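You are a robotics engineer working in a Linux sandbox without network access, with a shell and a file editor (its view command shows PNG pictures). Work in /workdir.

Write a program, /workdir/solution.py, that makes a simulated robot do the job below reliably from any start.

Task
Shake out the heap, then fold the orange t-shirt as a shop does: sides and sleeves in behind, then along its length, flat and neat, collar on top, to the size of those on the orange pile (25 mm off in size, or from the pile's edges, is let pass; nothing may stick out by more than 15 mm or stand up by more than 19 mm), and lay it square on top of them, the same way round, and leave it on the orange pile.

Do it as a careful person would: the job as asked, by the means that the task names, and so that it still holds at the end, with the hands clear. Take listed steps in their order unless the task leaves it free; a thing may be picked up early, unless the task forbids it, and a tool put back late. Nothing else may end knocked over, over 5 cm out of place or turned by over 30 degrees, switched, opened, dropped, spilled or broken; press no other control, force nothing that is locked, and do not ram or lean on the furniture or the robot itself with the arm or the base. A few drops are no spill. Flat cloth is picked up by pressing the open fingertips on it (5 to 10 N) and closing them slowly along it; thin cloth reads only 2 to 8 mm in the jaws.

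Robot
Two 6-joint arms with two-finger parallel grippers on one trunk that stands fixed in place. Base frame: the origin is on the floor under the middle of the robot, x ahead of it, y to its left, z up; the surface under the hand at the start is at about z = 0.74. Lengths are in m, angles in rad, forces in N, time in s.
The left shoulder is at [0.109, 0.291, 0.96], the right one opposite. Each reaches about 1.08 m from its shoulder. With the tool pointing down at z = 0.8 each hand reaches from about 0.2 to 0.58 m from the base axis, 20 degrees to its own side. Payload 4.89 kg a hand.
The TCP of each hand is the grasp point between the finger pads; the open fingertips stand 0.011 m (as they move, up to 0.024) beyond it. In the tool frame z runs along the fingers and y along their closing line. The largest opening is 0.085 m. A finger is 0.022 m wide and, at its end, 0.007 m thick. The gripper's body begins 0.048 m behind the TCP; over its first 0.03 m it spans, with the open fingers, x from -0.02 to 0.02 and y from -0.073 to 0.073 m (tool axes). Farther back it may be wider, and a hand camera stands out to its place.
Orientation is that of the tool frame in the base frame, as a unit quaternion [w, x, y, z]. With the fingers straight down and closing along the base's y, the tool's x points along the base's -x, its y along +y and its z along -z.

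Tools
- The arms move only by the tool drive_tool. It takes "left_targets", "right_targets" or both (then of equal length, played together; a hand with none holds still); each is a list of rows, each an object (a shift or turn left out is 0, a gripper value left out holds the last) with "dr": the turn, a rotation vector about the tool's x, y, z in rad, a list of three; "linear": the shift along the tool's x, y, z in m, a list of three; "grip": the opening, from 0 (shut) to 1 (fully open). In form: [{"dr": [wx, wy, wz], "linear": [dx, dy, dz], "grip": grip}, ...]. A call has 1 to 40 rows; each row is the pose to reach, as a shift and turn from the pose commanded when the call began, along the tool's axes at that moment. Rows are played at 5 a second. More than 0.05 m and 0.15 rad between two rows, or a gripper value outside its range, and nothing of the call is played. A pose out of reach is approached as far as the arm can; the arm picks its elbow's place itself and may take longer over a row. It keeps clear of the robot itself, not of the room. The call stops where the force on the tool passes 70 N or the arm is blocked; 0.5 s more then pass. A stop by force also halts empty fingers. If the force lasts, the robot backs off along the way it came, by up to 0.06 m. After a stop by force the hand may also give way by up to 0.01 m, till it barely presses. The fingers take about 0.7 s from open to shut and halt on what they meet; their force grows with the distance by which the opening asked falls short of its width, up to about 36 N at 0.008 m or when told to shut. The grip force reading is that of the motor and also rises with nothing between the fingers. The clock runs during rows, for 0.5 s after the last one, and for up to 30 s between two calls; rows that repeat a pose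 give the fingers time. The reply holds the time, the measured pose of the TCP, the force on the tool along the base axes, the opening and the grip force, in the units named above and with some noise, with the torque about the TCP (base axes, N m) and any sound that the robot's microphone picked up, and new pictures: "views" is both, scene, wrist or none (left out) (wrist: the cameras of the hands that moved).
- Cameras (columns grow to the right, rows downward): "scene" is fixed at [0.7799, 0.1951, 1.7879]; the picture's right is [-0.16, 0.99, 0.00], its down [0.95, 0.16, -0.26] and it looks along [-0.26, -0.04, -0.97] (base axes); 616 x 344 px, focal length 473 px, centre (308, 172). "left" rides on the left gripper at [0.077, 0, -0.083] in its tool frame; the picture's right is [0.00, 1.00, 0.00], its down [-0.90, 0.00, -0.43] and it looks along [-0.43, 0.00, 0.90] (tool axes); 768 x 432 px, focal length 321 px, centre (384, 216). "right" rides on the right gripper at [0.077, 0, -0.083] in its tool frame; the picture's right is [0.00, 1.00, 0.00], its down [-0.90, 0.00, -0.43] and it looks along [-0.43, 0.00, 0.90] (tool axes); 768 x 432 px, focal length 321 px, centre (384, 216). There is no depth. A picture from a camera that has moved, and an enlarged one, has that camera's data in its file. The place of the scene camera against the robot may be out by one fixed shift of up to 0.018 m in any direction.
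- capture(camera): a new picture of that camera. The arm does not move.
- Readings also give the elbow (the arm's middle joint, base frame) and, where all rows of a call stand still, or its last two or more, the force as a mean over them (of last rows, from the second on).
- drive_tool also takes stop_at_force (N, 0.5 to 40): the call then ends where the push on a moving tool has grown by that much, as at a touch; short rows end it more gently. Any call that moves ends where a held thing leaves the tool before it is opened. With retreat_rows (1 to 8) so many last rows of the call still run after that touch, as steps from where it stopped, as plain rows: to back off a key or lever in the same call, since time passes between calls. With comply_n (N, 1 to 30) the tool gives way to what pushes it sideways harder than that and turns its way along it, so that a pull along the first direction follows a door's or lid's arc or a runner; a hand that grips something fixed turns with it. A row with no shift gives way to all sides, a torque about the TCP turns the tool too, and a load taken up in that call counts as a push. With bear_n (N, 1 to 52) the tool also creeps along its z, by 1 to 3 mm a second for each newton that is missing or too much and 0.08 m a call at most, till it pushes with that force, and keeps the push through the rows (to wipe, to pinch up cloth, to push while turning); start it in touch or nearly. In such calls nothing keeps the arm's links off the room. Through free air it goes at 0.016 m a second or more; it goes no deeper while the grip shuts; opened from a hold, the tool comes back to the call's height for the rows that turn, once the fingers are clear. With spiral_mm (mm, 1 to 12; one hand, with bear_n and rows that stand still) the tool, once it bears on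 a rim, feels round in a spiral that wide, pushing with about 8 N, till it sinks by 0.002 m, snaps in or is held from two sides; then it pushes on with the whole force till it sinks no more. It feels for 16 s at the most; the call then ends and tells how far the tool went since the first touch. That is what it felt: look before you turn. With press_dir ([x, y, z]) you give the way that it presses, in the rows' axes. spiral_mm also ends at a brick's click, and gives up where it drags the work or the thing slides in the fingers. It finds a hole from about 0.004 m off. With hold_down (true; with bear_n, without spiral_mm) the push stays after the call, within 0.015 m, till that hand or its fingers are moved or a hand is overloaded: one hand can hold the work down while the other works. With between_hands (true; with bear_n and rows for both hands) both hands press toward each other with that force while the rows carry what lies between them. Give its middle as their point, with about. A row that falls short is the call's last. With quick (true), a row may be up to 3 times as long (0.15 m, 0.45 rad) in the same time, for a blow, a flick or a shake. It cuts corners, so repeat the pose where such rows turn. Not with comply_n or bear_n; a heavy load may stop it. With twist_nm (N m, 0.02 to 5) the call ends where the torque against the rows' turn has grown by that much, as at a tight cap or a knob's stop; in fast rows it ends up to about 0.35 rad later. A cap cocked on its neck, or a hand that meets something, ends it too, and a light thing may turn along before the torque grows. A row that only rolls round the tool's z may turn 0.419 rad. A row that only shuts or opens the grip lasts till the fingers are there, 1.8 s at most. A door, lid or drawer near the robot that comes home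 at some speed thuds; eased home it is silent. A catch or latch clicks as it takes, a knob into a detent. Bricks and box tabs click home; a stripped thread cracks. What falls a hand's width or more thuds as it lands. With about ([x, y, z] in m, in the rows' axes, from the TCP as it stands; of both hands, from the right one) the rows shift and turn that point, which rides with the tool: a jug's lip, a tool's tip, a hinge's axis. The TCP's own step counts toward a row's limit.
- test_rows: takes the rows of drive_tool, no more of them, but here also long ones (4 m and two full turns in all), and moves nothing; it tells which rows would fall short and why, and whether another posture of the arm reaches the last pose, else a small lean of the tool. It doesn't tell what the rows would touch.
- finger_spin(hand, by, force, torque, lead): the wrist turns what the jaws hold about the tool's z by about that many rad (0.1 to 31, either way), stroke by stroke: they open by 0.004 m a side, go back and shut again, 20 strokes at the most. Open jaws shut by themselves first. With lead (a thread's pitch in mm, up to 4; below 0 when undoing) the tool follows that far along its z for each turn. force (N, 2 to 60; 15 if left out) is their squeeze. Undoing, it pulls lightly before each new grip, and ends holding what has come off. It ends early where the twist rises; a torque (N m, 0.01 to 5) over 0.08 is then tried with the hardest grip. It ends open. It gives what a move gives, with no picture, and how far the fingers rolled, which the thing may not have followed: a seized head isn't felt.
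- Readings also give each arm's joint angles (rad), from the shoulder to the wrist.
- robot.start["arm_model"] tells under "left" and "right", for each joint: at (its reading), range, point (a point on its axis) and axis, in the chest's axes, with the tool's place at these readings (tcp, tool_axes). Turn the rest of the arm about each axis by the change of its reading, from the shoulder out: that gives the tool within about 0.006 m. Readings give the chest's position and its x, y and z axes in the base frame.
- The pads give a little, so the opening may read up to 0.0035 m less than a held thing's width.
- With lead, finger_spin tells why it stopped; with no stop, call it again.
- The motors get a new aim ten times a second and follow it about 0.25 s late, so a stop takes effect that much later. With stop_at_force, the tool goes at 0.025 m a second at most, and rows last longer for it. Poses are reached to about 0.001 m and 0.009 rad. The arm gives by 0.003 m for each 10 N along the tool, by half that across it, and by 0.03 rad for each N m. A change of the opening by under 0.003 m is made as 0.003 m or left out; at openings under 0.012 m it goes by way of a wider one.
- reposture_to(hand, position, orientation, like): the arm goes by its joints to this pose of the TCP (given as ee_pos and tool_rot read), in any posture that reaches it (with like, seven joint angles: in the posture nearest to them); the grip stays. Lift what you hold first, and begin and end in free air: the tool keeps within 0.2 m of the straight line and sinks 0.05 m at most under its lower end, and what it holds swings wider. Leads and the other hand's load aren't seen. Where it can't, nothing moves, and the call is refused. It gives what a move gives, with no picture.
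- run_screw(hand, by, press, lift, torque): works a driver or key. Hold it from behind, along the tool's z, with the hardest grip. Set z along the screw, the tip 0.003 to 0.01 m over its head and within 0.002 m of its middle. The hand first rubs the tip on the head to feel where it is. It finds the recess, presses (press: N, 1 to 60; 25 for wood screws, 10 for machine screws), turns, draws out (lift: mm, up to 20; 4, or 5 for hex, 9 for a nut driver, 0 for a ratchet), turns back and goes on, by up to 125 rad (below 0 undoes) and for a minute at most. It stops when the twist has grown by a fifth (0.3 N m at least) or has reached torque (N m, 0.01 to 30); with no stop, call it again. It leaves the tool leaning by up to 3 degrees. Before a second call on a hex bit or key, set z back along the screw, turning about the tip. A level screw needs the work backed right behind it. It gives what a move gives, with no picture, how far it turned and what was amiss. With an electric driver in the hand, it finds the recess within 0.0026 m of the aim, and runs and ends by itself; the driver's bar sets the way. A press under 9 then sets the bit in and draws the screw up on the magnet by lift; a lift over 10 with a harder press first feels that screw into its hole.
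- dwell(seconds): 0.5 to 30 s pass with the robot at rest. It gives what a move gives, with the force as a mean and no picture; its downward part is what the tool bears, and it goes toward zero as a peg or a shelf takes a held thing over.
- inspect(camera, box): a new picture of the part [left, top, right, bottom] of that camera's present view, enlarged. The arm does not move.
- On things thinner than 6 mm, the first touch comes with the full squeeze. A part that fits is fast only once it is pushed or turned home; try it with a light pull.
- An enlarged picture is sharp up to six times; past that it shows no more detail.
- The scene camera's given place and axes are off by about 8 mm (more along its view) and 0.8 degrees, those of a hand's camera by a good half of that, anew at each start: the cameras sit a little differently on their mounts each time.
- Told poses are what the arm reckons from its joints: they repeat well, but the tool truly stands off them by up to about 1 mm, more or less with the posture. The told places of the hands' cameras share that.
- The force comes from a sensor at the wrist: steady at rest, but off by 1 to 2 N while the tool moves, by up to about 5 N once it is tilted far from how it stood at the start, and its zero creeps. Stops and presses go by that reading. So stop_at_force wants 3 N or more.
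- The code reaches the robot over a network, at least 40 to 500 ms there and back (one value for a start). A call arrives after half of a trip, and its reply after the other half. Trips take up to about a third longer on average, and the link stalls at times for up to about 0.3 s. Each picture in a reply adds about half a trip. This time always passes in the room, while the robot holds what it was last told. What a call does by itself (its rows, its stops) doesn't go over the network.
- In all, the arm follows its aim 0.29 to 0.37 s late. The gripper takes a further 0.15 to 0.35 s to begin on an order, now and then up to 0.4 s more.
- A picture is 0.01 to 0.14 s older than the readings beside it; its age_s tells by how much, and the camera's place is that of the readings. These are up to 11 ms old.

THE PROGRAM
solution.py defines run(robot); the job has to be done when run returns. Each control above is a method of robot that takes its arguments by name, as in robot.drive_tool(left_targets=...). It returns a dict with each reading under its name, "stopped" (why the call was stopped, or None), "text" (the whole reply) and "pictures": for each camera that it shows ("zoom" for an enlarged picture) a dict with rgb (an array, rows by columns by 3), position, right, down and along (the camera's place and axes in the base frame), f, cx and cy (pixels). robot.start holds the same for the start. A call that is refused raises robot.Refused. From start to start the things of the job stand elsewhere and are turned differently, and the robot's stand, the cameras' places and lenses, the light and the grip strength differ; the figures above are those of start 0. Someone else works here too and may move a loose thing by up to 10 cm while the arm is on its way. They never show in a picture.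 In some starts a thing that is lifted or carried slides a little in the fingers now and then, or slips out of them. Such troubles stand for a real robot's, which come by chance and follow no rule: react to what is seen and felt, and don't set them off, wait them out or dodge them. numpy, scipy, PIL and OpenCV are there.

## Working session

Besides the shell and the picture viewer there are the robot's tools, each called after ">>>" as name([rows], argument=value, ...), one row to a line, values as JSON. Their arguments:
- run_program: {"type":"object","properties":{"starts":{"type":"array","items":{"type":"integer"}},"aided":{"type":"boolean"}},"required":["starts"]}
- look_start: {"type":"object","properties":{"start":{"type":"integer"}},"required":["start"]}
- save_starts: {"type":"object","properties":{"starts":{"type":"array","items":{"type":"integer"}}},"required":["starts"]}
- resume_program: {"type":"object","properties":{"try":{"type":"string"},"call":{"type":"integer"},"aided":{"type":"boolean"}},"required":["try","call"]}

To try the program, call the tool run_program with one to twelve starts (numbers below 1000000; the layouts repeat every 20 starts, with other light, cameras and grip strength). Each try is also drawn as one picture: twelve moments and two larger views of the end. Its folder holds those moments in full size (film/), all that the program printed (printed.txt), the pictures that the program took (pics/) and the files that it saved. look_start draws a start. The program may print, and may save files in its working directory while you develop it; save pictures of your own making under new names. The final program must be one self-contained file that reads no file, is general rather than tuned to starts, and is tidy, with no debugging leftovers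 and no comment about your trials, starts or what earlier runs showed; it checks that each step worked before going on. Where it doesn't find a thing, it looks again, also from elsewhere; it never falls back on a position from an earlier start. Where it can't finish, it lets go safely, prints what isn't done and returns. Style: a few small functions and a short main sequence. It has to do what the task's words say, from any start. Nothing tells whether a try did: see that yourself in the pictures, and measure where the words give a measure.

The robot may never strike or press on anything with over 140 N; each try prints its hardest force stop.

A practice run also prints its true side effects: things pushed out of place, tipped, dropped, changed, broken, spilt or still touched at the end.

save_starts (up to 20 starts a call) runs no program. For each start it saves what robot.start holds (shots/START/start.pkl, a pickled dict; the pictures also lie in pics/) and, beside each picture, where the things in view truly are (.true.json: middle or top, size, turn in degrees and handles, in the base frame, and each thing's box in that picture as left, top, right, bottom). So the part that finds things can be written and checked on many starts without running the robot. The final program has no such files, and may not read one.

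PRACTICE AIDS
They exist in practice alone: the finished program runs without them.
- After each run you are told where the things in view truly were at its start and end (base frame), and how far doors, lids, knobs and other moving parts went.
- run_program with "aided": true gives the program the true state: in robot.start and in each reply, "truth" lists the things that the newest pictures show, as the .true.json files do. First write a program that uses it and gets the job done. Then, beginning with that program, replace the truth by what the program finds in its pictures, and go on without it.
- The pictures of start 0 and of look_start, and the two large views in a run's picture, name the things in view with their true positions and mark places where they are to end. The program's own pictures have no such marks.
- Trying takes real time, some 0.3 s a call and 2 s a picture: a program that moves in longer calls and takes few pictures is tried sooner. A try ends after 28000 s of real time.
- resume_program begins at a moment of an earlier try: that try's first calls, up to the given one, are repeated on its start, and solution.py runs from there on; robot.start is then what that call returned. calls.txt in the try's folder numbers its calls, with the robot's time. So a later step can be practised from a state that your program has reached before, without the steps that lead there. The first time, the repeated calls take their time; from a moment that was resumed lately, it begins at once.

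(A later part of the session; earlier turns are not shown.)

```bash
cd /workdir && cat p_see.py
```

```text
# ---------------------------------------------------------------- seeing

def colours(picture, points):
    """Redness, yellowness and log brightness at these 3-D points; NaN where they are out of sight."""
    rays = points - np.asarray(picture["position"])
    depth = np.maximum(rays @ np.asarray(picture["along"]), 1e-6)
    a, b = rays @ np.asarray(picture["right"]) / depth, rays @ np.asarray(picture["down"]) / depth
    r, g, blue = np.moveaxis(np.log(cv2.GaussianBlur(picture["rgb"].astype(np.float32), (0, 0), 0.8) + 4), -1, 0)
    columns, rows = (np.float32(picture[c] + picture["f"] * t - 0.5) for c, t in (("cx", a), ("cy", b)))
    seen = cv2.remap(np.dstack([r - g, g - blue, g]), columns, rows, cv2.INTER_LINEAR, borderValue=[np.nan] * 3)
    seen[(b > 0.10) & (np.abs(a) > 0.36 - 0.3 * b)] = np.nan        # behind the open fingers
    return seen


def level(z):
    return np.dstack([GRID, np.full(GRID.shape[:2], z)])


def table_colour(picture):
    seen = colours(picture, level(TABLE))[(GRID[..., 0] > 0.45) & (np.abs(GRID[..., 1]) < 0.45)]
    seen = seen[np.isfinite(seen[:, 0])]
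    return np.median(seen[seen[:, 2] > np.percentile(seen[:, 2], 60)], axis=0)


def orangeness(seen, table):
    """+1 on orange cloth, -1 off it, 0 where nothing is seen."""
    return np.nan_to_num(np.clip((seen[..., 0] - table[0] - 0.15) / 0.08, -1, 1))


def value_at(image, xy):
    cells = np.moveaxis((np.asarray(xy) - CORNER) / CELL, -1, 0)
    return ndimage.map_coordinates(image, cells, order=1)


def largest(mask):
    labels, count = ndimage.label(ndimage.binary_opening(mask, iterations=2))
    if not count:
        raise Trouble("no cloth is seen")
    return labels == 1 + np.argmax(np.bincount(labels.ravel())[1:])


def within(xy, radius):
    return np.linalg.norm(GRID - xy, axis=-1) < radius


def tip_of(mask, way):
    """A spot just inside the end of the cloth that lies farthest this way."""
    points = GRID[largest(mask)]
    tip = points[points @ way > (points @ way).max() - 0.004].mean(0)
    return points[np.linalg.norm(points - tip, axis=1) < 0.045].mean(0)


def cloth_and_print(orange):
    """The whole cloth (+1, -1 or 0 as above), and where it is printed on."""
    whole = ndimage.binary_fill_holes(orange > 0)
    return np.where(whole, 1, orange), whole & (orange < 0)


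def outline(*lines):
    """Points and outward normals along lines that run anticlockwise round a shape."""
    points, normals = [], []
    for line in lines:
        for a, b in zip(np.asarray(line, float)[:-1], np.asarray(line, float)[1:]):
            n = max(1, round(np.linalg.norm(b - a) / 0.015))
            points += [a + (b - a) * (i + 0.5) / n for i in range(n)]
            normals += [unit([b[1] - a[1], a[0] - b[0]])] * n
    return np.array(points), np.array(normals)


def mirrored(line):
    return np.asarray(line)[::-1] * [-1, 1]


def agreement(cloth, frame, shape, margin):
    """For each outline point: 1 where cloth lies inside it and none outside."""
    points, normals = shape
    return (value_at(cloth, frame(points - margin * normals)) - value_at(cloth, frame(points + margin * normals))) / 2


def find_shape(cloth, shape, angles):
    """The frame in which the outline fits the cloth best, and the share of its seen points that fit."""
    coarse = ndimage.gaussian_filter(cloth, 2)[::3, ::3].astype(np.float32)
    coarse, (points, normals), found = np.pad(coarse, 60), shape, []
    for frame in (Frame([0, 0], angle) for angle in angles):
        cells = [np.rint(frame(points + side * normals) / (3 * CELL)).astype(int) for side in (-0.012, 0.012)]
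        low = np.vstack(cells).min(0)
        kernel = np.zeros(np.vstack(cells).max(0) - low + 1, np.float32)
        for where, sign in zip(cells, (1, -1)):
            np.add.at(kernel, tuple((where - low).T), sign)
        _, score, _, (column, row) = cv2.minMaxLoc(cv2.matchTemplate(coarse, kernel, cv2.TM_CCORR))
        found.append((score, CORNER + 3 * CELL * (np.array([row, column]) - low - 60), frame))
    _, origin, frame = max(found, key=lambda f: f[0])
    smooth = ndimage.gaussian_filter(cloth, 2.5)

    def moved(step):
        trial = Frame([0, 0], frame.angle + 4 * step[2])
        return Frame(origin + step[:2] + frame(points.mean(0)) - trial(points.mean(0)), trial.angle)

    best = moved(optimize.minimize(lambda step: -agreement(smooth, moved(step), shape, 0.005).sum(), np.zeros(3),
                                   method="Nelder-Mead",
                                   options={"initial_simplex": np.eye(4, 3) * 0.006, "xatol": 2e-4}).x)
    seen = np.abs(value_at(cloth, best(points + 0.012 * normals))) > 0.01
    return best, np.sum(agreement(cloth, best, shape, 0.012) > 0.6) / max(seen.sum(), len(points) / 2)


def reach(cloth, start, way):
    """How far the cloth goes on from start along this unit vector; NaN if it runs out of sight."""
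    steps = np.arange(0, 0.4, 0.001)
    lanes = start + steps[:, None, None] * way + np.linspace(-0.01, 0.01, 5)[:, None] * [way[1], -way[0]]
    profile = value_at(cloth, lanes).mean(1)
    end = np.argmax(profile <= 0)
    return steps[end] if profile[end:end + 8].min() < -0.5 else np.nan


def side_line(cloth, frame, side, first=0.08):
    """u of the cloth's edge on this side, as a straight function of v."""
    vs = np.arange(first, 0.59, 0.02)
    us = side * np.array([reach(cloth, frame([0, v]), side * frame.axes[0]) for v in vs])
    seen = np.isfinite(us)
    DBG.note("side", side, np.int32(1000 * us[seen]).tolist())  #D
    if seen.sum() < 3:
        raise Trouble("the shirt's side is not seen")
    line = np.poly1d(np.polyfit(vs[seen], us[seen], 1))
    if np.nanmax(np.abs(us - line(vs))) > 0.025:
        raise Trouble("the shirt's side is not straight")
    return line


def find_front(white):
    """The shirt's frame from the wheel and the line of text on its chest."""
    blobs = ndimage.binary_fill_holes(ndimage.binary_closing(white, iterations=3))
    depth = CELL * ndimage.distance_transform_edt(blobs)
    if depth.max() < 0.018:
        raise Trouble("the shirt does not lie face up")
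    wheel = GRID[blobs & within(GRID[np.unravel_index(depth.argmax(), depth.shape)], 0.052)].mean(0)
    text = GRID[white & within(wheel, 0.13) & ~within(wheel, 0.052)]
    if len(text) < 80:
        raise Trouble("the shirt's chest does not lie flat")
    across = np.linalg.eigh(np.cov(text.T))[1][:, 0]
    across *= np.sign(across @ (text.mean(0) - wheel))
    return Frame(wheel - WHEEL * across, angle_of(across))
```

```bash
cd /workdir && cat p_move.py
```

```text
# ---------------------------------------------------------------- moving

SLOW, BRISK, FREE = (0.045, 0.13), (0.075, 0.25), (0.12, 0.36)      # m and rad per row
TIP = 0.024                         # the shut fingertips stand this far beyond the TCP
RIDGE = 0.04                        # height of the ridge that fully opened fingers pinch up


def turned(vector):
    return Rotation.from_rotvec(vector).as_matrix()


def aim(direction, tilt=0.0):
    """The tool, leaning from straight down toward a direction, its camera behind, closing across it."""
    return turned([0, 0, direction]) @ turned([0, np.pi - tilt, 0])


def inward(hand, turn=0.0, tilt=0.0):
    """The tool facing the other hand. Without a turn, the hands stand in a line along y."""
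    return aim(turn - SIDE[hand] * np.pi / 2, tilt)


def outward_angle(hand, xy):
    return angle_of(np.asarray(xy)[:2] - ARM_BASE[hand])


def pose(hand, xy, z, tool):
    """A position and this orientation, leant away from the shoulder as far as the arm's reach needs."""
    place, direction = np.r_[xy[:2], z], outward_angle(hand, xy)
    for lean in np.arange(0, 1.7, 0.03):
        leant = turned(np.r_[heading(direction - np.pi / 2), 0] * lean) @ tool
        wrist = place - 0.2425 * leant[:, 2] - np.r_[ARM_BASE[hand], 0.96]
        plane = angle_of(wrist) + SIDE[hand] * np.arcsin(min(1, 0.127 / np.hypot(*wrist[:2])))
        normal = np.r_[heading(plane + np.pi / 2), 0]
        wrist -= 0.1 * unit(np.cross(leant[:, 2], normal))
        if np.linalg.norm(wrist - normal * (wrist @ normal)) < 0.8:
            break
    return place, leant


def abreast(middle, z, span, turn=0.0, tilts=(0.0, 0.0)):
    """Both hands a span apart, facing each other."""
    half = span / 2 * heading(turn + np.pi / 2)
    return {hand: pose(hand, middle + SIDE[hand] * half, z, inward(hand, turn, tilt))
            for hand, tilt in zip(HANDS, tilts)}


class Arms:
    """The two arms, driven by poses in the base frame."""

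    def __init__(self, robot):
        self.robot, self.reply = robot, robot.start

    def at(self, hand):
        return np.array(self.reply[hand + "_ee_pos"])

    def tool(self, hand):
        return Rotation.from_quat(np.roll(self.reply[hand + "_tool_rot"], -1)).as_matrix()

    def holds(self, hand):
        return 0.0008 < self.reply[hand + "_finger_gap"] < 0.02

    def thickness(self, hand):
        """Of the cloth in the fingers, as it would be without their squeeze."""
        return self.reply[hand + "_finger_gap"] + 3e-5 * self.reply[hand + "_finger_force"]

    def span(self):
        return np.linalg.norm(self.at(LEFT) - self.at(RIGHT))

    def shifted(self, hands, shift):
        return {hand: (self.at(hand) + shift, self.tool(hand)) for hand in hands}

    def picture(self, camera):
        reply = self.robot.capture(camera=camera)
        DBG.truth(reply)  #D
        return reply["pictures"][camera]

    def play(self, steps, grips=None, **options):
        """One row for each step (hand -> pose); grips is hand -> an opening, or one for each row."""
        for first in range(0, len(steps), 40):
            rows = {}
            for hand in steps[0]:
                place, tool = self.at(hand), self.tool(hand)
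                rows[hand + "_targets"] = mine = []
                for i, step in list(enumerate(steps))[first:first + 40]:
                    mine.append({"linear": (tool.T @ (step[hand][0] - place)).tolist(),
                                 "dr": Rotation.from_matrix(tool.T @ step[hand][1]).as_rotvec().tolist()})
                    if hand in (grips or {}):
                        mine[-1]["grip"] = float(np.broadcast_to(grips[hand], len(steps))[i])
            try:
                self.reply = self.robot.drive_tool(**rows, **options)
            except self.robot.Refused as refusal:
                self.reply = self.robot.dwell(seconds=0.5)
                raise Trouble(refusal)
            DBG.call(self)  #D
            if self.reply["stopped"]:
                raise Trouble(self.reply["stopped"])

    def move(self, *stations, pace=SLOW, rest=0, **options):
        """Go in straight lines through the stations (hand -> pose), then rest for some rows."""
        now = self.shifted({hand for station in stations for hand in station}, 0)
        steps = []
        for station in stations:
            goal = {**now, **station}
            ways = {hand: (goal[hand][0] - place, Rotation.from_matrix(tool.T @ goal[hand][1]).as_rotvec())
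                    for hand, (place, tool) in now.items()}
            count = 1 + int(max(max(np.linalg.norm(way, axis=1) / pace) for way in ways.values()))
            steps += [{hand: (place + share * ways[hand][0], tool @ turned(share * ways[hand][1]))
                       for hand, (place, tool) in now.items()} for share in np.arange(1, count + 1) / count]
            now = goal
        self.play(steps + [now] * rest, quick=pace != SLOW, **options)

    def carry(self, *stations, hands=HANDS, **options):
        """Move with the cloth, and check that it is still held."""
        if options.get("rest") != 3: options.setdefault("views", "both")  #D
        self.move(*stations, **options)
        if not all(self.holds(hand) for hand in hands):
            raise Trouble("the shirt slipped out of the fingers")


def pinch(arms, bench, spots, opening=0.5, thickness=0.0035, toward=None):
    """Pinch up a ridge this thick at the spots (hand -> xy, tool). The finger on the given side stays put.

    The wider the fingers start, the more layers they gather; the shirt's front alone is too little.
    """
    shut = np.r_[np.zeros(7), np.linspace(0, 1, 8)[1:], 1, 1]
    middle = np.mean([xy for xy, _ in spots.values()], axis=0)
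    for _ in range(3):
        advance = 0.013 * opening ** 2      # of the fingertips, as they shut
        above = {hand: pose(hand, xy, bench.ground(xy) + thickness + 0.0335 - advance, tool)
                 for hand, (xy, tool) in spots.items()}
        arms.move({hand: (place + [0, 0, 0.06], tool) for hand, (place, tool) in above.items()},
                  pace=FREE, grips=dict.fromkeys(spots, opening), rest=1)
        arms.move(above)
        slide = {hand: arms.tool(hand)[:, 1] * RIDGE * opening for hand in spots}
        slide = {hand: way * (0.5 if toward is None else np.sign(way[:2] @ toward)) for hand, way in slide.items()}
        rises = 0.6 * advance * (1 - (1 - np.r_[0, shut[:-1]]) ** 2)
        arms.play([{hand: (arms.at(hand) + share * slide[hand] + [0, 0, rise], arms.tool(hand)) for hand in spots}
                   for share, rise in zip(shut, rises)], dict.fromkeys(spots, opening * (1 - shut)), bear_n=7)
        with suppress(Trouble):             # a miss shows in the fingers
            arms.move(*[arms.shifted(spots, [0, 0, z]) for z in (0.001, 0.002, 0.003, 0.006, 0.015)],
                      views="wrist",  #D
                      grips=dict.fromkeys(spots, 0), rest=1)
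        DBG.note("pinched", {hand: round(1000 * arms.thickness(hand), 1) for hand in spots})  #D
        # Try again wider, further from the shirt's edge, and after what was gathered.
        spots = {hand: (xy + 0.09 * (middle - xy) + arms.holds(hand) * slide[hand][:2] / 2, tool)
                 for hand, (xy, tool) in spots.items() if arms.thickness(hand) < thickness}
        opening = min(1, opening + 0.15)
        if not spots:
            return
    if not all(map(arms.holds, spots)):
        raise Trouble("the cloth could not be pinched up")


def tauten(arms, step=0.012):
    """Draw the hands apart until the cloth between them just begins to pull."""
    way, pulls = unit(arms.at(LEFT) - arms.at(RIGHT)), []
    for widening in (0, step, step, step, step):
        arms.carry({hand: (arms.at(hand) + SIDE[hand] * way * widening / 2, arms.tool(hand)) for hand in HANDS}, rest=3)
        pulls.append(np.subtract(arms.reply["right_mean force"], arms.reply["left_mean force"]) @ way / 2)
        if pulls[-1] - min(pulls) > 1.0:
            break
    DBG.note("taut", arms.span(), np.round(np.array(pulls) - min(pulls), 1).tolist())  #D


def let_go(arms, hands, onward=(0, 0)):
    """Open the fingers and draw them off upward, brushing the pinched ridge over on the way."""
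    path = [(0, 0)] * 4 + [(0.02, 0.01), (0.045, 0.025), (0.045, 0.1)]
    arms.move(*[arms.shifted(hands, np.r_[np.multiply(onward, ahead), up]) for ahead, up in path],
              grips=dict.fromkeys(hands, 0.35))


def put_down(arms, hand, xy):
    """Lower what this hand holds onto the table and let go, with the other hand out of the way."""
    other = OTHER[hand]
    arms.move({hand: (np.r_[xy, TABLE + 0.12], aim(outward_angle(hand, xy), 0.3)),
               other: (np.r_[MIDDLE + [0, SIDE[other] * 0.4], 1.15], inward(other))}, pace=BRISK)
    let_go(arms, [hand])


def single_hold(arms):
    """The one hand that keeps hold of the shirt, if any."""
    if all(map(arms.holds, HANDS)):
        let_go(arms, [LEFT])
    return next((hand for hand in HANDS if arms.holds(hand)), None)
```

```bash
cd /workdir && cat p_steps.py
```

```text
# ---------------------------------------------------------------- the work place

class Bench:
    """What the hands' cameras know of the table, the pile and the shirt."""

    def __init__(self, arms):
        self.arms, self.stacked = arms, False
        pictures = self.look_down({LEFT: (0.6, 0.42), RIGHT: (0.62, -0.48)})
        self.table = {hand: table_colour(picture) for hand, picture in pictures.items()}
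        seen = colours(pictures[RIGHT], level(TABLE))
        wood = (np.abs(seen - self.table[RIGHT]) < [0.1, 0.15, 0.5]).all(-1)
        x, y = GRID[:, 0, 0], GRID[0, :, 1]
        self.near = x[np.argmax(wood[:, (y > -0.48) & (y < -0.3)].mean(1) > 0.5)]
        self.right = y[np.argmax(wood[(x > 0.45) & (x < 0.95)].mean(0) > 0.5)]
        self.pile = self.find_pile()
        DBG.note("bench", self.near, self.right)  #D

    def look_down(self, places, turn=0.0):
        self.arms.move({hand: (np.r_[xy, 1.25], inward(hand, SIDE[hand] * turn)) for hand, xy in places.items()},
                       pace=FREE, grips=dict.fromkeys(places, 1), rest=2, views="wrist")
        DBG.note("looked")  #D
        return {hand: self.arms.reply["pictures"].get(hand) or self.arms.picture(hand) for hand in places}

    def look_twice(self, places):
        """Pictures from two opposite sides, between which the errors of the cameras' mounts cancel."""
        looks = [self.look_down({hand: np.add(xy, [0, SIDE[hand] * aside]) for hand, xy in places.items()}, turn)
                 for aside, turn in ((0.08, 0), (-0.08, np.pi - 0.05))]
        self.arms.move({hand: (np.r_[xy, 1.25], inward(hand)) for hand, xy in places.items()}, pace=FREE)
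        return {hand: [look[hand] for look in looks] for hand in places}

    def pile_in(self, pictures, around, radius, least):
        """The pile's frame has its origin in the middle, and v runs from the collar to the fold."""
        frames = []
        for picture in pictures:
            cloth, _ = cloth_and_print(orangeness(colours(picture, level(PILE_TOP - 0.005)), self.table[LEFT]))
            frame, share = find_shape(cloth * within(around, radius + 0.26), outline(FOLDED, mirrored(FOLDED)),
                                      np.radians(np.arange(140, 221, 4)))
            DBG.note("one pile", frame.origin, np.degrees(frame.angle) - 270, share)  #D
            if share < least or np.linalg.norm(frame.origin - around) > radius:
                raise Trouble("the orange pile is not seen")
            frames.append(frame)
        DBG.note("pile", mean_frame(frames).origin, np.degrees(mean_frame(frames).angle) % 360 - 270)  #D
        return mean_frame(frames)

    def find_pile(self):
        for place in ((0.6, 0.4), (0.62, 0.2), (0.7, 0.55)):
            with suppress(Trouble):
                rough = self.pile_in(self.look_down({LEFT: place}).values(), place, 0.35, 0.55).origin
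                return self.pile_in(self.look_twice({LEFT: rough})[LEFT], rough, 0.05, 0.55)
        raise Trouble("the orange pile is not seen")

    def follow_pile(self, pictures):
        """Take the pile's new place if it has plainly moved; the old one was measured with no shirt lying on it."""
        with suppress(Trouble):
            now, ends = self.pile_in(pictures, self.pile.origin, 0.13, 0.5), [[0, -0.15], [0, 0.15]]
            if np.linalg.norm(now(ends) - self.pile(ends), axis=1).max() > 0.015:
                DBG.note("pile moved")  #D
                self.pile = now

    def pile_edge(self, x):
        """y of the right edge of the pile's board, taken on to this x."""
        corner = self.pile([-WIDTH / 2 - 0.015, 0])
        return corner[1] + (x - corner[0]) * np.tan(self.pile.angle)

    def on_pile(self, xy, margin):
        return (np.abs(self.pile.local(xy)) < [WIDTH / 2 + margin, LENGTH / 2 + margin]).all(-1)

    def ground(self, xy, margin=0.008):
        return PILE_TOP if self.on_pile(xy, margin) else TABLE

    def room(self):
        """Where to fold: x of the near fold and y of the collar. If room is short, the hem goes well onto the pile."""
        x = self.near + 0.1
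        y = min(self.pile_edge(x), self.pile_edge(x + WIDTH)) - HEM_CORNER[1] + 0.003
        if y > self.right - 0.03:
            return x, min(y, self.right + 0.02)
        x = self.pile([0.02 - WIDTH / 2, 0.075 - LENGTH / 2])[0] - WIDTH
        return x, max(self.pile_edge(0.6) - 0.555, self.pile_edge(x + WIDTH) - 0.555, self.right + 0.01)

    def chart(self, pictures):
        """The shirt on the free table as seen from above, each place from the nearest camera."""
        orange, nearest = np.zeros(GRID.shape[:2]), np.full(GRID.shape[:2], np.inf)
        for hand, picture in pictures.items():
            seen = orangeness(colours(picture, level(TABLE + 0.005)), self.table[hand])
            away = np.where(seen != 0, np.linalg.norm(GRID - picture["position"][:2], axis=-1), np.inf)
            orange, nearest = np.where(away < nearest, seen, orange), np.minimum(away, nearest)
        orange[(GRID[..., 0] < self.near + 0.006) | (GRID[..., 1] < self.right + 0.004) | self.on_pile(GRID, 0.025)] = 0
        DBG.save(orange)  #D
        return cloth_and_print(orange)

    def survey(self):
        """The cloth, and the frame of a shirt that should lie face up with its collar to the right."""
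        cloth, white = self.chart(self.look_down({LEFT: (0.62, 0.09), RIGHT: (0.62, -0.46)}))
        shirt = find_front(white)
        DBG.note("front", shirt.origin, np.degrees(shirt.angle))  #D
        if abs(shirt.angle - np.pi / 2) > 0.5:
            raise Trouble("the shirt lies askew")
        return cloth, shirt


# ---------------------------------------------------------------- shaking out

def find_heap(bench):
    """A spot in the thick of the shirt, and where the top of a heap that shows there really is."""
    for place in ((0.62, -0.48), (0.62, -0.15), (0.8, -0.35)):
        picture = bench.look_down({LEFT: (0.6, 0.35), RIGHT: place})[RIGHT]
        depth = CELL * ndimage.distance_transform_edt(bench.chart({RIGHT: picture})[0] > 0)
        if depth.max() > 0.02:
            spot = GRID[largest(depth > 0.6 * depth.max())].mean(0)
            if value_at(depth, [spot]) < 0.015:
                spot = GRID[np.unravel_index(depth.argmax(), depth.shape)]
            return spot, spot + 0.07 * (picture["position"][:2] - spot)
    raise Trouble("the shirt is not seen")


def pick_up(arms, bench):
    """Take the shirt with the right hand: from the pile, by the top of the heap, or pinched where it lies flat."""
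    if bench.stacked:
        bench.look_down({LEFT: (0.45, 0.65), RIGHT: MIDDLE})
        pinch(arms, bench, {RIGHT: (bench.pile.origin, inward(RIGHT))})
        bench.stacked = False
        return
    spot, top = find_heap(bench)
    DBG.note("heap", spot, top)  #D
    floor = bench.ground(top)
    arms.move({RIGHT: pose(RIGHT, top, floor + 0.2, aim(0.8))}, pace=FREE, grips={RIGHT: 0.7})
    arms.move({RIGHT: pose(RIGHT, top, floor + 0.07, aim(0.8))}, rest=1)
    arms.move(*[arms.shifted([RIGHT], [0, 0, 0.001 * i]) for i in range(8)], grips={RIGHT: 0})
    DBG.note("grabbed")  #D
    if not arms.holds(RIGHT):
        pinch(arms, bench, {RIGHT: (find_heap(bench)[0], aim(0.8))})


def hang_up(arms, bench, hand, height):
    """Let the shirt hang from one hand alone, and return its lowest point as the other hand sees it."""
    other, side, outward = OTHER[hand], SIDE[hand], outward_angle(hand, MIDDLE)
    top = pose(hand, MIDDLE, height, aim(outward, 1.57 if height > 1.5 else 1.05))
    eye = np.r_[0.5, MIDDLE[1] - side * 0.36, 1.02], aim(side * 1.41, 1.08)
    if arms.holds(other):
        aside = np.r_[MIDDLE - [0, side * 0.33], 1.15], aim(side * 1.0, 0.7)
        arms.carry({hand: (np.r_[MIDDLE + [0, side * 0.07], 1.25], aim(outward, 0.8)), other: aside},
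                   hands=[hand], pace=BRISK)
        stations = [{other: aside}] * 3
    else:
        z = min(arms.at(hand)[2] + 0.18, 1.25)
        stations = [{hand: pose(hand, arms.at(hand), z, arms.tool(hand))},
                    {hand: pose(hand, MIDDLE, max(z, 1.1), aim(outward, 0.6)),
                     other: (eye[0] + [0, -side * 0.05, 0.15], inward(other))}]
    arms.carry(*stations, {hand: top, other: eye}, hands=[hand], pace=BRISK, grips={other: 1}, rest=3)
    picture = arms.picture(other)
    sideways = np.r_[heading(angle_of(MIDDLE - picture["position"][:2]) + np.pi / 2), 0]
    floor = 0.91 if other == RIGHT and height > 1.5 else TABLE + 0.07       # the right hand sees the pile behind it
    drop, offset = np.mgrid[0:height - floor:0.003, -0.22:0.22:0.003]
    points = top[0] + offset[..., None] * sideways - drop[..., None] * [0, 0, 1]
    seen = colours(picture, points)
    shirt = points[largest((orangeness(seen, bench.table[other]) > 0) & (seen[..., 2] > 2.9))]
    lowest = shirt[shirt[:, 2] < shirt[:, 2].min() + 0.006].mean(0)
    DBG.note("hang", hand, "length", height - lowest[2])  #D
    return lowest


def catch_lowest(arms, bench, hand, lowest, catcher):
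    """Trail the hanging shirt's lowest point on the table and pinch it there."""
    other, side = OTHER[hand], SIDE[hand]
    touch = arms.at(hand) - [0, 0, lowest[2] - TABLE]
    tool = aim(outward_angle(hand, MIDDLE), 1.4 if touch[2] > 1.36 else 1.05)
    arms.carry(*[{hand: (touch + [0, side * y, z], tool),
                  other: (np.r_[MIDDLE + [0, side * y2], z2], inward(other, 0, tilt))}
                 for y, z, y2, z2, tilt in ((0, 0.02, -0.2, 0.98, 0.4), (0.12, -0.05, -0.1, 0.96, 0.2),
                                            (0.32, -0.17, 0.02, 0.93, 0))], hands=[hand], views="wrist")
    cloth, _ = bench.chart({other: arms.reply["pictures"][other]})
    spot = tip_of((cloth > 0) & (np.abs(GRID - [lowest[0], MIDDLE[1] + side * 0.03]).max(-1) < 0.17), [0, -side])
    DBG.note("tip", spot)  #D
    if catcher == hand:
        put_down(arms, hand, MIDDLE + [0, side * 0.26])
    pinch(arms, bench, {catcher: (spot, inward(catcher))})


def take_corners(arms, bench, hand, fresh):
    """Pass the shirt from hand to hand by its lowest point until two far corners are held; their distance."""
    for _ in range(6):
        lowest = hang_up(arms, bench, hand, 1.45 if fresh else 1.66)
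        length = arms.at(hand)[2] - lowest[2]
        # Held in its middle, the shirt mostly hangs lowest with a sleeve, which is for the right hand.
        catcher = RIGHT if fresh and length < 0.47 else OTHER[hand]
        catch_lowest(arms, bench, hand, lowest, catcher)
        if length > 0.69:
            return min(length - 0.045, 0.7)
        hand, fresh = catcher, False
        DBG.limit(arms)  #D
    raise Trouble("no two corners were found")


def hang_between(arms, span, hang, y, turn=0.0):
    """Lift the shirt clear of the table between the hands, the right one at y."""
    lifted = max(arms.at(LEFT)[2], arms.at(RIGHT)[2], TABLE + 0.2)
    middle = [np.clip((arms.at(LEFT)[0] + arms.at(RIGHT)[0]) / 2, 0.5, 0.75), y + span / 2]
    arms.carry({hand: pose(hand, arms.at(hand), lifted, inward(hand, turn)) for hand in HANDS},
               abreast(middle, TABLE + hang + 0.04, span, turn), pace=BRISK)
    DBG.note("hanging")  #D


def draw_out(arms, bench, hang, start, end, y, height, turn=0.0):
    """Touch down with the hanging shirt at x = start, and draw it out till the hands are at x = end and this height."""
    span, way = arms.span(), np.sign(end - start)
    last = abreast([end, y + span / 2], TABLE, span, turn)
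    floor = {hand: bench.ground(place[:2], 0.035) for hand, (place, _) in last.items()}

    def station(x, z):
        return {hand: pose(hand, place, max(TABLE + z, floor[hand] + min(z, height)), inward(hand, turn))
                for hand, (place, _) in abreast([x, y + span / 2], TABLE, span, turn).items()}

    arms.carry(station(start, hang + 0.04), station(start, hang + 0.01), pace=BRISK)
    slope = min(1, (abs(end - start) - 0.05) / (hang - 0.06))
    arms.carry(*[station(start + way * (0.03 + slope * drop), max(height, hang - 0.02 - drop))
                 for drop in np.linspace(0, hang - 0.08, 4)], station(end, height))
    DBG.note("laid")  #D


def shake_out(arms, bench):
    """End with the shirt spread face up and the left hand on a hem corner; returns the shirt's frame."""
    hand = single_hold(arms)
    fresh = hand is None
    if fresh:
        pick_up(arms, bench)
    shoulder = outline(np.vstack([mirrored(HALF[1:3]), HALF[:8], [[0.241, 0.42]]]))
    for _ in range(4):
        span = take_corners(arms, bench, hand or RIGHT, fresh)
        y = min(bench.pile_edge(0.6), 0.15) + 0.02 - span
        hang_between(arms, span, 0.48, y)
        arms.play([arms.shifted(HANDS, [x, 0, 0]) for x in (0.09, 0.09, -0.04, -0.04, 0.09, 0.09, 0, 0)], quick=True)
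        tauten(arms, 0.02)
        draw_out(arms, bench, 0.48, bench.near + 0.54, bench.near + 0.03, y, 0.08)
        let_go(arms, [RIGHT])
        cloth, white = bench.chart(bench.look_down({RIGHT: (0.66, -0.38)}))
        shirt, share = find_shape(cloth, shoulder, np.radians(np.arange(110, 151, 4)))
        spread = share > 0.7 and np.linalg.norm(shirt(HEM_CORNER) - arms.at(LEFT)[:2]) < 0.15
        DBG.note("diag", share, np.degrees(shirt.angle), spread, np.sum(white & within(shirt([0, WHEEL]), 0.06)), shirt(HEM_CORNER))  #D
        if spread and np.sum(white & within(shirt([0, WHEEL]), 0.06)) > 100:
            return shirt
        # Begin again from the free sleeve: hung by that one, the shirt shows its other face.
        sleeve = shirt([0.33, 0.203]) if spread else tip_of(cloth > 0, [1, 0])
        pinch(arms, bench, {RIGHT: (sleeve, aim(0))})
        hand, fresh = RIGHT, False
        DBG.limit(arms)  #D
    raise Trouble("the shirt would not spread out")


def lay_flat(arms, bench, shirt):
    """Take the shoulder above the held hem corner and lay the shirt out with its collar to the right."""
    pinch(arms, bench, {RIGHT: (shirt([0.18, 0.085]), inward(RIGHT, shirt.angle - np.pi / 2))})
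    y, turn = bench.room()[1] + 0.085, -0.1
    hang_between(arms, np.clip(arms.span(), 0.52, 0.56), 0.56, y, turn)
    tauten(arms, 0.015)
    draw_out(arms, bench, 0.56, bench.near + 0.02, bench.near + 0.545, y, 0.05, turn)
    let_go(arms, HANDS)


# ---------------------------------------------------------------- folding

SHOULDER_V, HEM_V = 0.07, 0.635         # where the side folds are pinched
TOP_WIDTH, HEM_WIDTH = 0.262, 0.254     # between the side folds; the shirt widens a little as it is carried
SIDE_PINCH, CROSS_PINCH = 0.75, 0.9     # openings that gather two layers and four


def hem_spot(shirt, edge, inset):
    """The point near the hem that lies this far in from the shirt's near edge, measured square to that edge."""
    return Frame(shirt([edge(LENGTH), LENGTH]), shirt.angle - np.arctan(edge[1]))([inset, HEM_V - LENGTH])


def pinch_fold_line(arms, bench, cloth, top, hem, side):
    """Pinch the shirt a little way in from its shoulder and from its hem."""
    way = unit(hem - top)
    top = top + way * np.nan_to_num(0.13 - reach(cloth, top + 0.1 * way, -way))
    top = top + way * max(0, bench.right + 0.022 - top[1])
    # On the pile the hem does not show, and it falls short by the step that it climbs.
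    unseen = -0.02 if bench.on_pile(hem, 0.015) else 0
    hem = hem + way * min(0.03, np.nan_to_num(reach(cloth, hem - 0.1 * way, way) - 0.135, nan=unseen))
    DBG.note("fold line", top, hem, bench.ground(hem))  #D
    tools = {hand: inward(hand, angle_of(way) - np.pi / 2) for hand in HANDS}
    pinch(arms, bench, {LEFT: (hem, tools[LEFT]), RIGHT: (top, tools[RIGHT])}, SIDE_PINCH, toward=[side, 0])


def fold_near_side(arms, bench):
    """Lift the shirt by the near fold line and lay it down again over the side that hangs from it."""
    cloth, shirt = bench.survey()
    hem = hem_spot(shirt, side_line(cloth, shirt, -1, first=0.36), HEM_CORNER[0] - TOP_WIDTH / 2)
    pinch_fold_line(arms, bench, cloth, shirt([-TOP_WIDTH / 2, SHOULDER_V]), hem, side=1)
    x, y = bench.room() + np.array([RIDGE * SIDE_PINCH - 0.005, SHOULDER_V])
    hang_between(arms, arms.span(), 0.51, y)
    tauten(arms)
    draw_out(arms, bench, 0.51, x + 0.485, x, y, 0.032)
    let_go(arms, HANDS, [-1, 0])


def fold_far_side(arms, bench):
    """Turn the far fold line up like a page until its side hangs free, and lay it back over that side."""
    cloth, shirt = bench.survey()
    near = side_line(cloth, shirt, -1)
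    if abs(near(WHEEL) + TOP_WIDTH / 2) > 0.035:
        raise Trouble("the near side is not folded in")
    top = shirt([near(SHOULDER_V) + TOP_WIDTH, SHOULDER_V])
    pinch_fold_line(arms, bench, cloth, top, hem_spot(shirt, near, HEM_WIDTH), side=-1)
    tauten(arms)
    held, width = arms.shifted(HANDS, 0), TOP_WIDTH - RIDGE * SIDE_PINCH
    across = heading(angle_of(arms.at(LEFT) - arms.at(RIGHT)) - np.pi / 2)

    def page(*path):
        """Stations at these distances and heights from the near fold."""
        return [{hand: pose(hand, place[:2] + (u - width) * across, place[2] + z - 0.015, tool)
                 for hand, (place, tool) in held.items()} for u, z in path]

    arms.carry(*page(*[(width - 0.006) * heading(angle) for angle in (0.2, 0.56, 0.98, 1.36)]), rest=1)
    DBG.note("page up")  #D
    arms.carry(*page((0.052, width - 0.04), (width - 0.015, 0.025), (width + 0.01, 0.007)))
    DBG.note("page down")  #D
    let_go(arms, HANDS, across)


def find_strip(cloth, white):
    """The frame of the shirt with both sides folded in, on the line midway between its edges."""
    shirt = find_front(white)
    near, far = (side_line(cloth, shirt, side) for side in (-1, 1))
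    collar, end = (shirt([(near(v) + far(v)) / 2, v]) for v in (0, LENGTH))
    DBG.note("strip", (far - near)([0.07, 0.372, 0.635]), collar, end, np.degrees(angle_of(end - collar)))  #D
    if np.abs((far - near)([SHOULDER_V, LENGTH]) - TOP_WIDTH).max() > 0.028 or abs((near + far)[1] / 2) > 0.14:
        raise Trouble("the sides are not folded straight and to size")
    return Frame(collar, angle_of(end - collar))


def fold_onto_pile(arms, bench):
    """Lift the strip by its cross fold, so that its lower half hangs behind, and lay it on the pile."""
    looks = bench.look_twice({LEFT: bench.pile.origin, RIGHT: (0.6, bench.room()[1] + 0.25)})
    DBG.note("strip seen")  #D
    strip = mean_frame([find_strip(*bench.chart({RIGHT: picture})) for picture in looks[RIGHT]])
    bench.follow_pile(looks[LEFT])
    fold, turn, tilts = LENGTH + 0.01, strip.angle - np.pi, (0.1, 0.28)
    hands = abreast(strip([0, fold]), TABLE, 0.16, turn, tilts)
    arms.move({hand: (place + [0, SIDE[hand] * 0.1, 0.3], tool) for hand, (place, tool) in hands.items()}, pace=FREE)
    pinch(arms, bench, {hand: (place[:2], tool) for hand, (place, tool) in hands.items()},
          CROSS_PINCH, thickness=0.006, toward=-strip.axes[1])
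    free = fold - RIDGE * CROSS_PINCH       # from the fingertips to the collar
    span, up = arms.span() + 0.008, PILE_TOP + free + 0.06
    arms.carry(*[abreast(strip([0, free - back]), z, span, turn, tilts)
                 for back, z in ((0, TABLE + 0.06), (0.02, TABLE + 0.12), (0.1, TABLE + 0.27), (0.1, up))])
    DBG.note("packet hangs")  #D
    pile, squared = bench.pile, bench.pile.angle - np.pi

    def over_pile(v, height):
        """Both hands with their fingertips this far from where the collar belongs, and this high."""
        return abreast(pile([0, v - fold / 2 - 0.002]), PILE_TOP + height + TIP, span, squared, tilts)

    arms.carry(abreast((strip([0, free]) + pile([0, -0.2])) / 2, up, span, (turn + squared) / 2, tilts),
               over_pile(-0.01, free + 0.036), rest=3)
    arms.carry(over_pile(-0.01, free), over_pile(0.035, free - 0.038), over_pile(0.175, free - 0.173),
               over_pile(free - 0.04, 0.044), over_pile(free + 0.006, 0.016))
    DBG.note("packet laid")  #D
    bench.stacked = True
    let_go(arms, HANDS, pile.axes[1])


# ---------------------------------------------------------------- checking

def pile_height(arms, bench):
    """z of the pile's highest point, as the right hand sees it from the side."""
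    eye, tool = bench.pile([-0.36, 0]), aim(bench.pile.angle - np.pi / 2, 1.1)
    arms.move({RIGHT: (np.r_[eye, 1.0], tool)}, {RIGHT: (np.r_[eye, 0.865], tool)}, pace=FREE, rest=2, views="wrist")
    DBG.note("final side")  #D
    z, v = np.mgrid[PILE_TOP:PILE_TOP + 0.15:0.001, -0.2:0.2:0.002]
    seen = colours(arms.reply["pictures"][RIGHT], np.dstack([bench.pile(np.dstack([0 * v, v])), z]))
    arms.move({RIGHT: (np.r_[eye - [0, 0.1], 1.15], inward(RIGHT))}, pace=FREE)
    return z[largest((orangeness(seen, bench.table[RIGHT]) > 0) & (seen[..., 2] > 2.9))].max()


def check_pile(arms, bench):
    """The print must lie square in the pile's middle, and nothing may stick out or stand up."""
    pile, fronts, beyond = bench.pile, [], []
    arms.move({RIGHT: (np.r_[pile([-0.45, 0]), 1.15], inward(RIGHT))}, pace=FREE, grips={RIGHT: 1})
    for picture in bench.look_twice({LEFT: pile.origin})[LEFT]:
        cloth, white = cloth_and_print(orangeness(colours(picture, level(PILE_TOP + 0.022)), bench.table[LEFT]))
        fronts.append(find_front(white & bench.on_pile(GRID, 0)))
        beyond.append([reach(cloth, pile(point - 0.04 * normal), normal @ pile.axes) - 0.04
                       for point, normal in zip(*outline(FOLDED, mirrored(FOLDED)))])
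    DBG.note("final")  #D
    front, height = mean_frame(fronts), pile_height(arms, bench)
    DBG.note("check", 1000 * pile.local(front([0, LENGTH / 2])), np.degrees(np.arcsin(front.axes[1] @ pile.axes[0])), np.int32(1000 * np.sort(np.nan_to_num(np.mean(beyond, axis=0)))[-4:]), height)  #D
    if np.abs(pile.local(front([0, LENGTH / 2]))).max() > 0.028 or front.axes[1] @ pile.axes[1] < np.cos(0.12):
        raise Trouble("the shirt does not lie square on the pile")
    if np.sum(np.mean(beyond, axis=0) > 0.021) > 2:
        raise Trouble("the shirt sticks out over the pile's edge")
    if height > PILE_TOP + 0.055:
        raise Trouble("the shirt does not lie flat")


def stand_clear(arms):
    """Put down what is still held, and raise the open hands."""
    with suppress(Trouble):
        hand = single_hold(arms)
        if hand:
            put_down(arms, hand, MIDDLE)
    with suppress(Trouble):
        arms.move({hand: (np.r_[0.55, SIDE[hand] * 0.35, 1.25], inward(hand)) for hand in HANDS},
                  pace=FREE, grips=dict.fromkeys(HANDS, 1))


ATTEMPTS, PATIENCE = 5, 600             # no new attempt is begun after so many seconds


def run(robot):
    arms, bench = Arms(robot), None
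    DBG.begin(robot)  #D
    for _ in range(ATTEMPTS):
        try:
            bench = bench or Bench(arms)
            shirt = shake_out(arms, bench)
            DBG.spread(arms)  #D
            lay_flat(arms, bench, shirt)
            DBG.flat(arms, bench)  #D
            fold_near_side(arms, bench)
            fold_far_side(arms, bench)
            fold_onto_pile(arms, bench)
            check_pile(arms, bench)
            DBG.finish(arms, bench)  #D
            print("The shirt lies folded on the orange pile.")
            return
        except Trouble as trouble:
            print("Trouble:", trouble)
            DBG.note("TROUBLE", repr(trouble))  #D
            if arms.reply["t"] > PATIENCE:
                break
    stand_clear(arms)
    print("Not done: the shirt does not lie neatly folded on the orange pile.")
```

```bash
cd /workdir && cat fin2.py && python fin2.py 014 102,105,106,110,112,109,118,115 4 2>&1 | tail -30; ls runs/014_start102 | head -30
```

```text
import sys,ast
from tags import *
import see as P
from see import *
from old_head_013 import Frame
ims=[];side=[];lab=[]
for r in runs(sys.argv[1]):
    s=r.split('start')[1]
    if sys.argv[2]!='all' and s not in sys.argv[2].split(','): continue
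    T,own=tags(r)
    if 'final' not in T: continue
    th=json.load(open(f'shots/{int(s)%20}/pics/000_scene.true.json'))['things']
    B=Frame(th[0]['top'][:2],np.radians(th[0]['yaw']+270))
    n=T['final'][0]; prev=[k for k in T['looked'] if k<=n][-2:]
    vv,uu=np.mgrid[-.24:.24:.0015,.2:-.2:-.0015]; pts=np.dstack([B(np.dstack([uu,vv])),np.full(uu.shape,.807)])
    out=[]
    for k in prev:
        p=loadpic(f'{r}/pics/{k:03d}_left.png'); q=np.float32(project(p,pts.reshape(-1,3)).reshape(*uu.shape,2))-.5
        im=cv2.remap(np.ascontiguousarray(p['rgb'][...,::-1]),q[...,0],q[...,1],cv2.INTER_CUBIC)
        cv2.rectangle(im,(int((.2-.143)/.0015),int((.24-.186)/.0015)),(int((.2+.143)/.0015),int((.24+.186)/.0015)),(0,255,0),1); out.append(im)
    sd=cv2.imread(f'{r}/pics/{T["final side"][0]:03d}_right.png')[::-1,::-1][170:330,160:608]; sd=cv2.resize(sd,(out[0].shape[1]*2,int(160*out[0].shape[1]*2/448)))
    ims.append(np.vstack([np.hstack(out),sd]))
    l=own.get(prev[-1],''); lab.append(s+(' top '+l.split('top')[1].split()[0] if l else ''))
    if l:
        c=np.array(ast.literal_eval(l[l.index('corners')+7:].strip())); oc=np.array(ast.literal_eval(l[4:l.index('neck')].strip())); nk=np.array(ast.literal_eval(l[l.index('neck')+4:l.index('top')].strip()))
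        print(lab[-1],'corners',np.int32(1000*B.local(c[:,:2])).tolist(),'neck',np.int32(1000*B.local(nk[:2])).tolist(),'hem',np.int32(1000*np.c_[B.local(oc[:2,:2]),oc[:2,2]]).tolist())
montage(ims,int(sys.argv[3]) if len(sys.argv)>3 else 3,'v/a.png',labels=lab)
102 top 0.826 corners [[133, 179], [-129, 178], [-154, -150], [153, -135]] neck [-7, -172] hem [[101, -105, 787], [-63, -97, 791]]
105 top 0.825 corners [[127, 189], [-133, 180], [-150, -148], [149, -140]] neck [-1, -170] hem [[108, -89, 793], [-71, -106, 790]]
106 top 0.825 corners [[-131, 183], [-153, -155], [143, -147], [125, 183]] neck [1, -167] hem [[102, -107, 788], [-75, -84, 793]]
109 top 0.822 corners [[123, 190], [-128, 186], [-158, -136], [143, -141]] neck [-12, -162] hem [[81, -103, 788], [-88, -107, 795]]
110 top 0.827 corners [[130, 174], [-125, 179], [-150, -156], [146, -144]] neck [-7, -171] hem [[105, -128, 788], [-61, -91, 792]]
112 top 0.826 corners [[-118, 184], [-154, -155], [143, -151], [123, 189]] neck [0, -175] hem [[92, -99, 791], [-64, -98, 792]]
115 top 0.827 corners [[119, 187], [-129, 175], [-149, -153], [180, -123]] neck [18, -173] hem [[160, -86, 759], [-59, -114, 787]]
118 top 0.823 corners [[-122, 189], [-161, -136], [133, -146], [128, 182]] neck [9, -157] hem [[120, -115, 791], [-61, -95, 792]]
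calls.txt
chart01.png
chart02.png
chart03.png
chart04.png
chart05.png
chart06.png
chart07.png
chart08.png
chart09.png
chart10.png
chart11.png
film
film.png
log.txt
pics
printed.txt
solution.py
```

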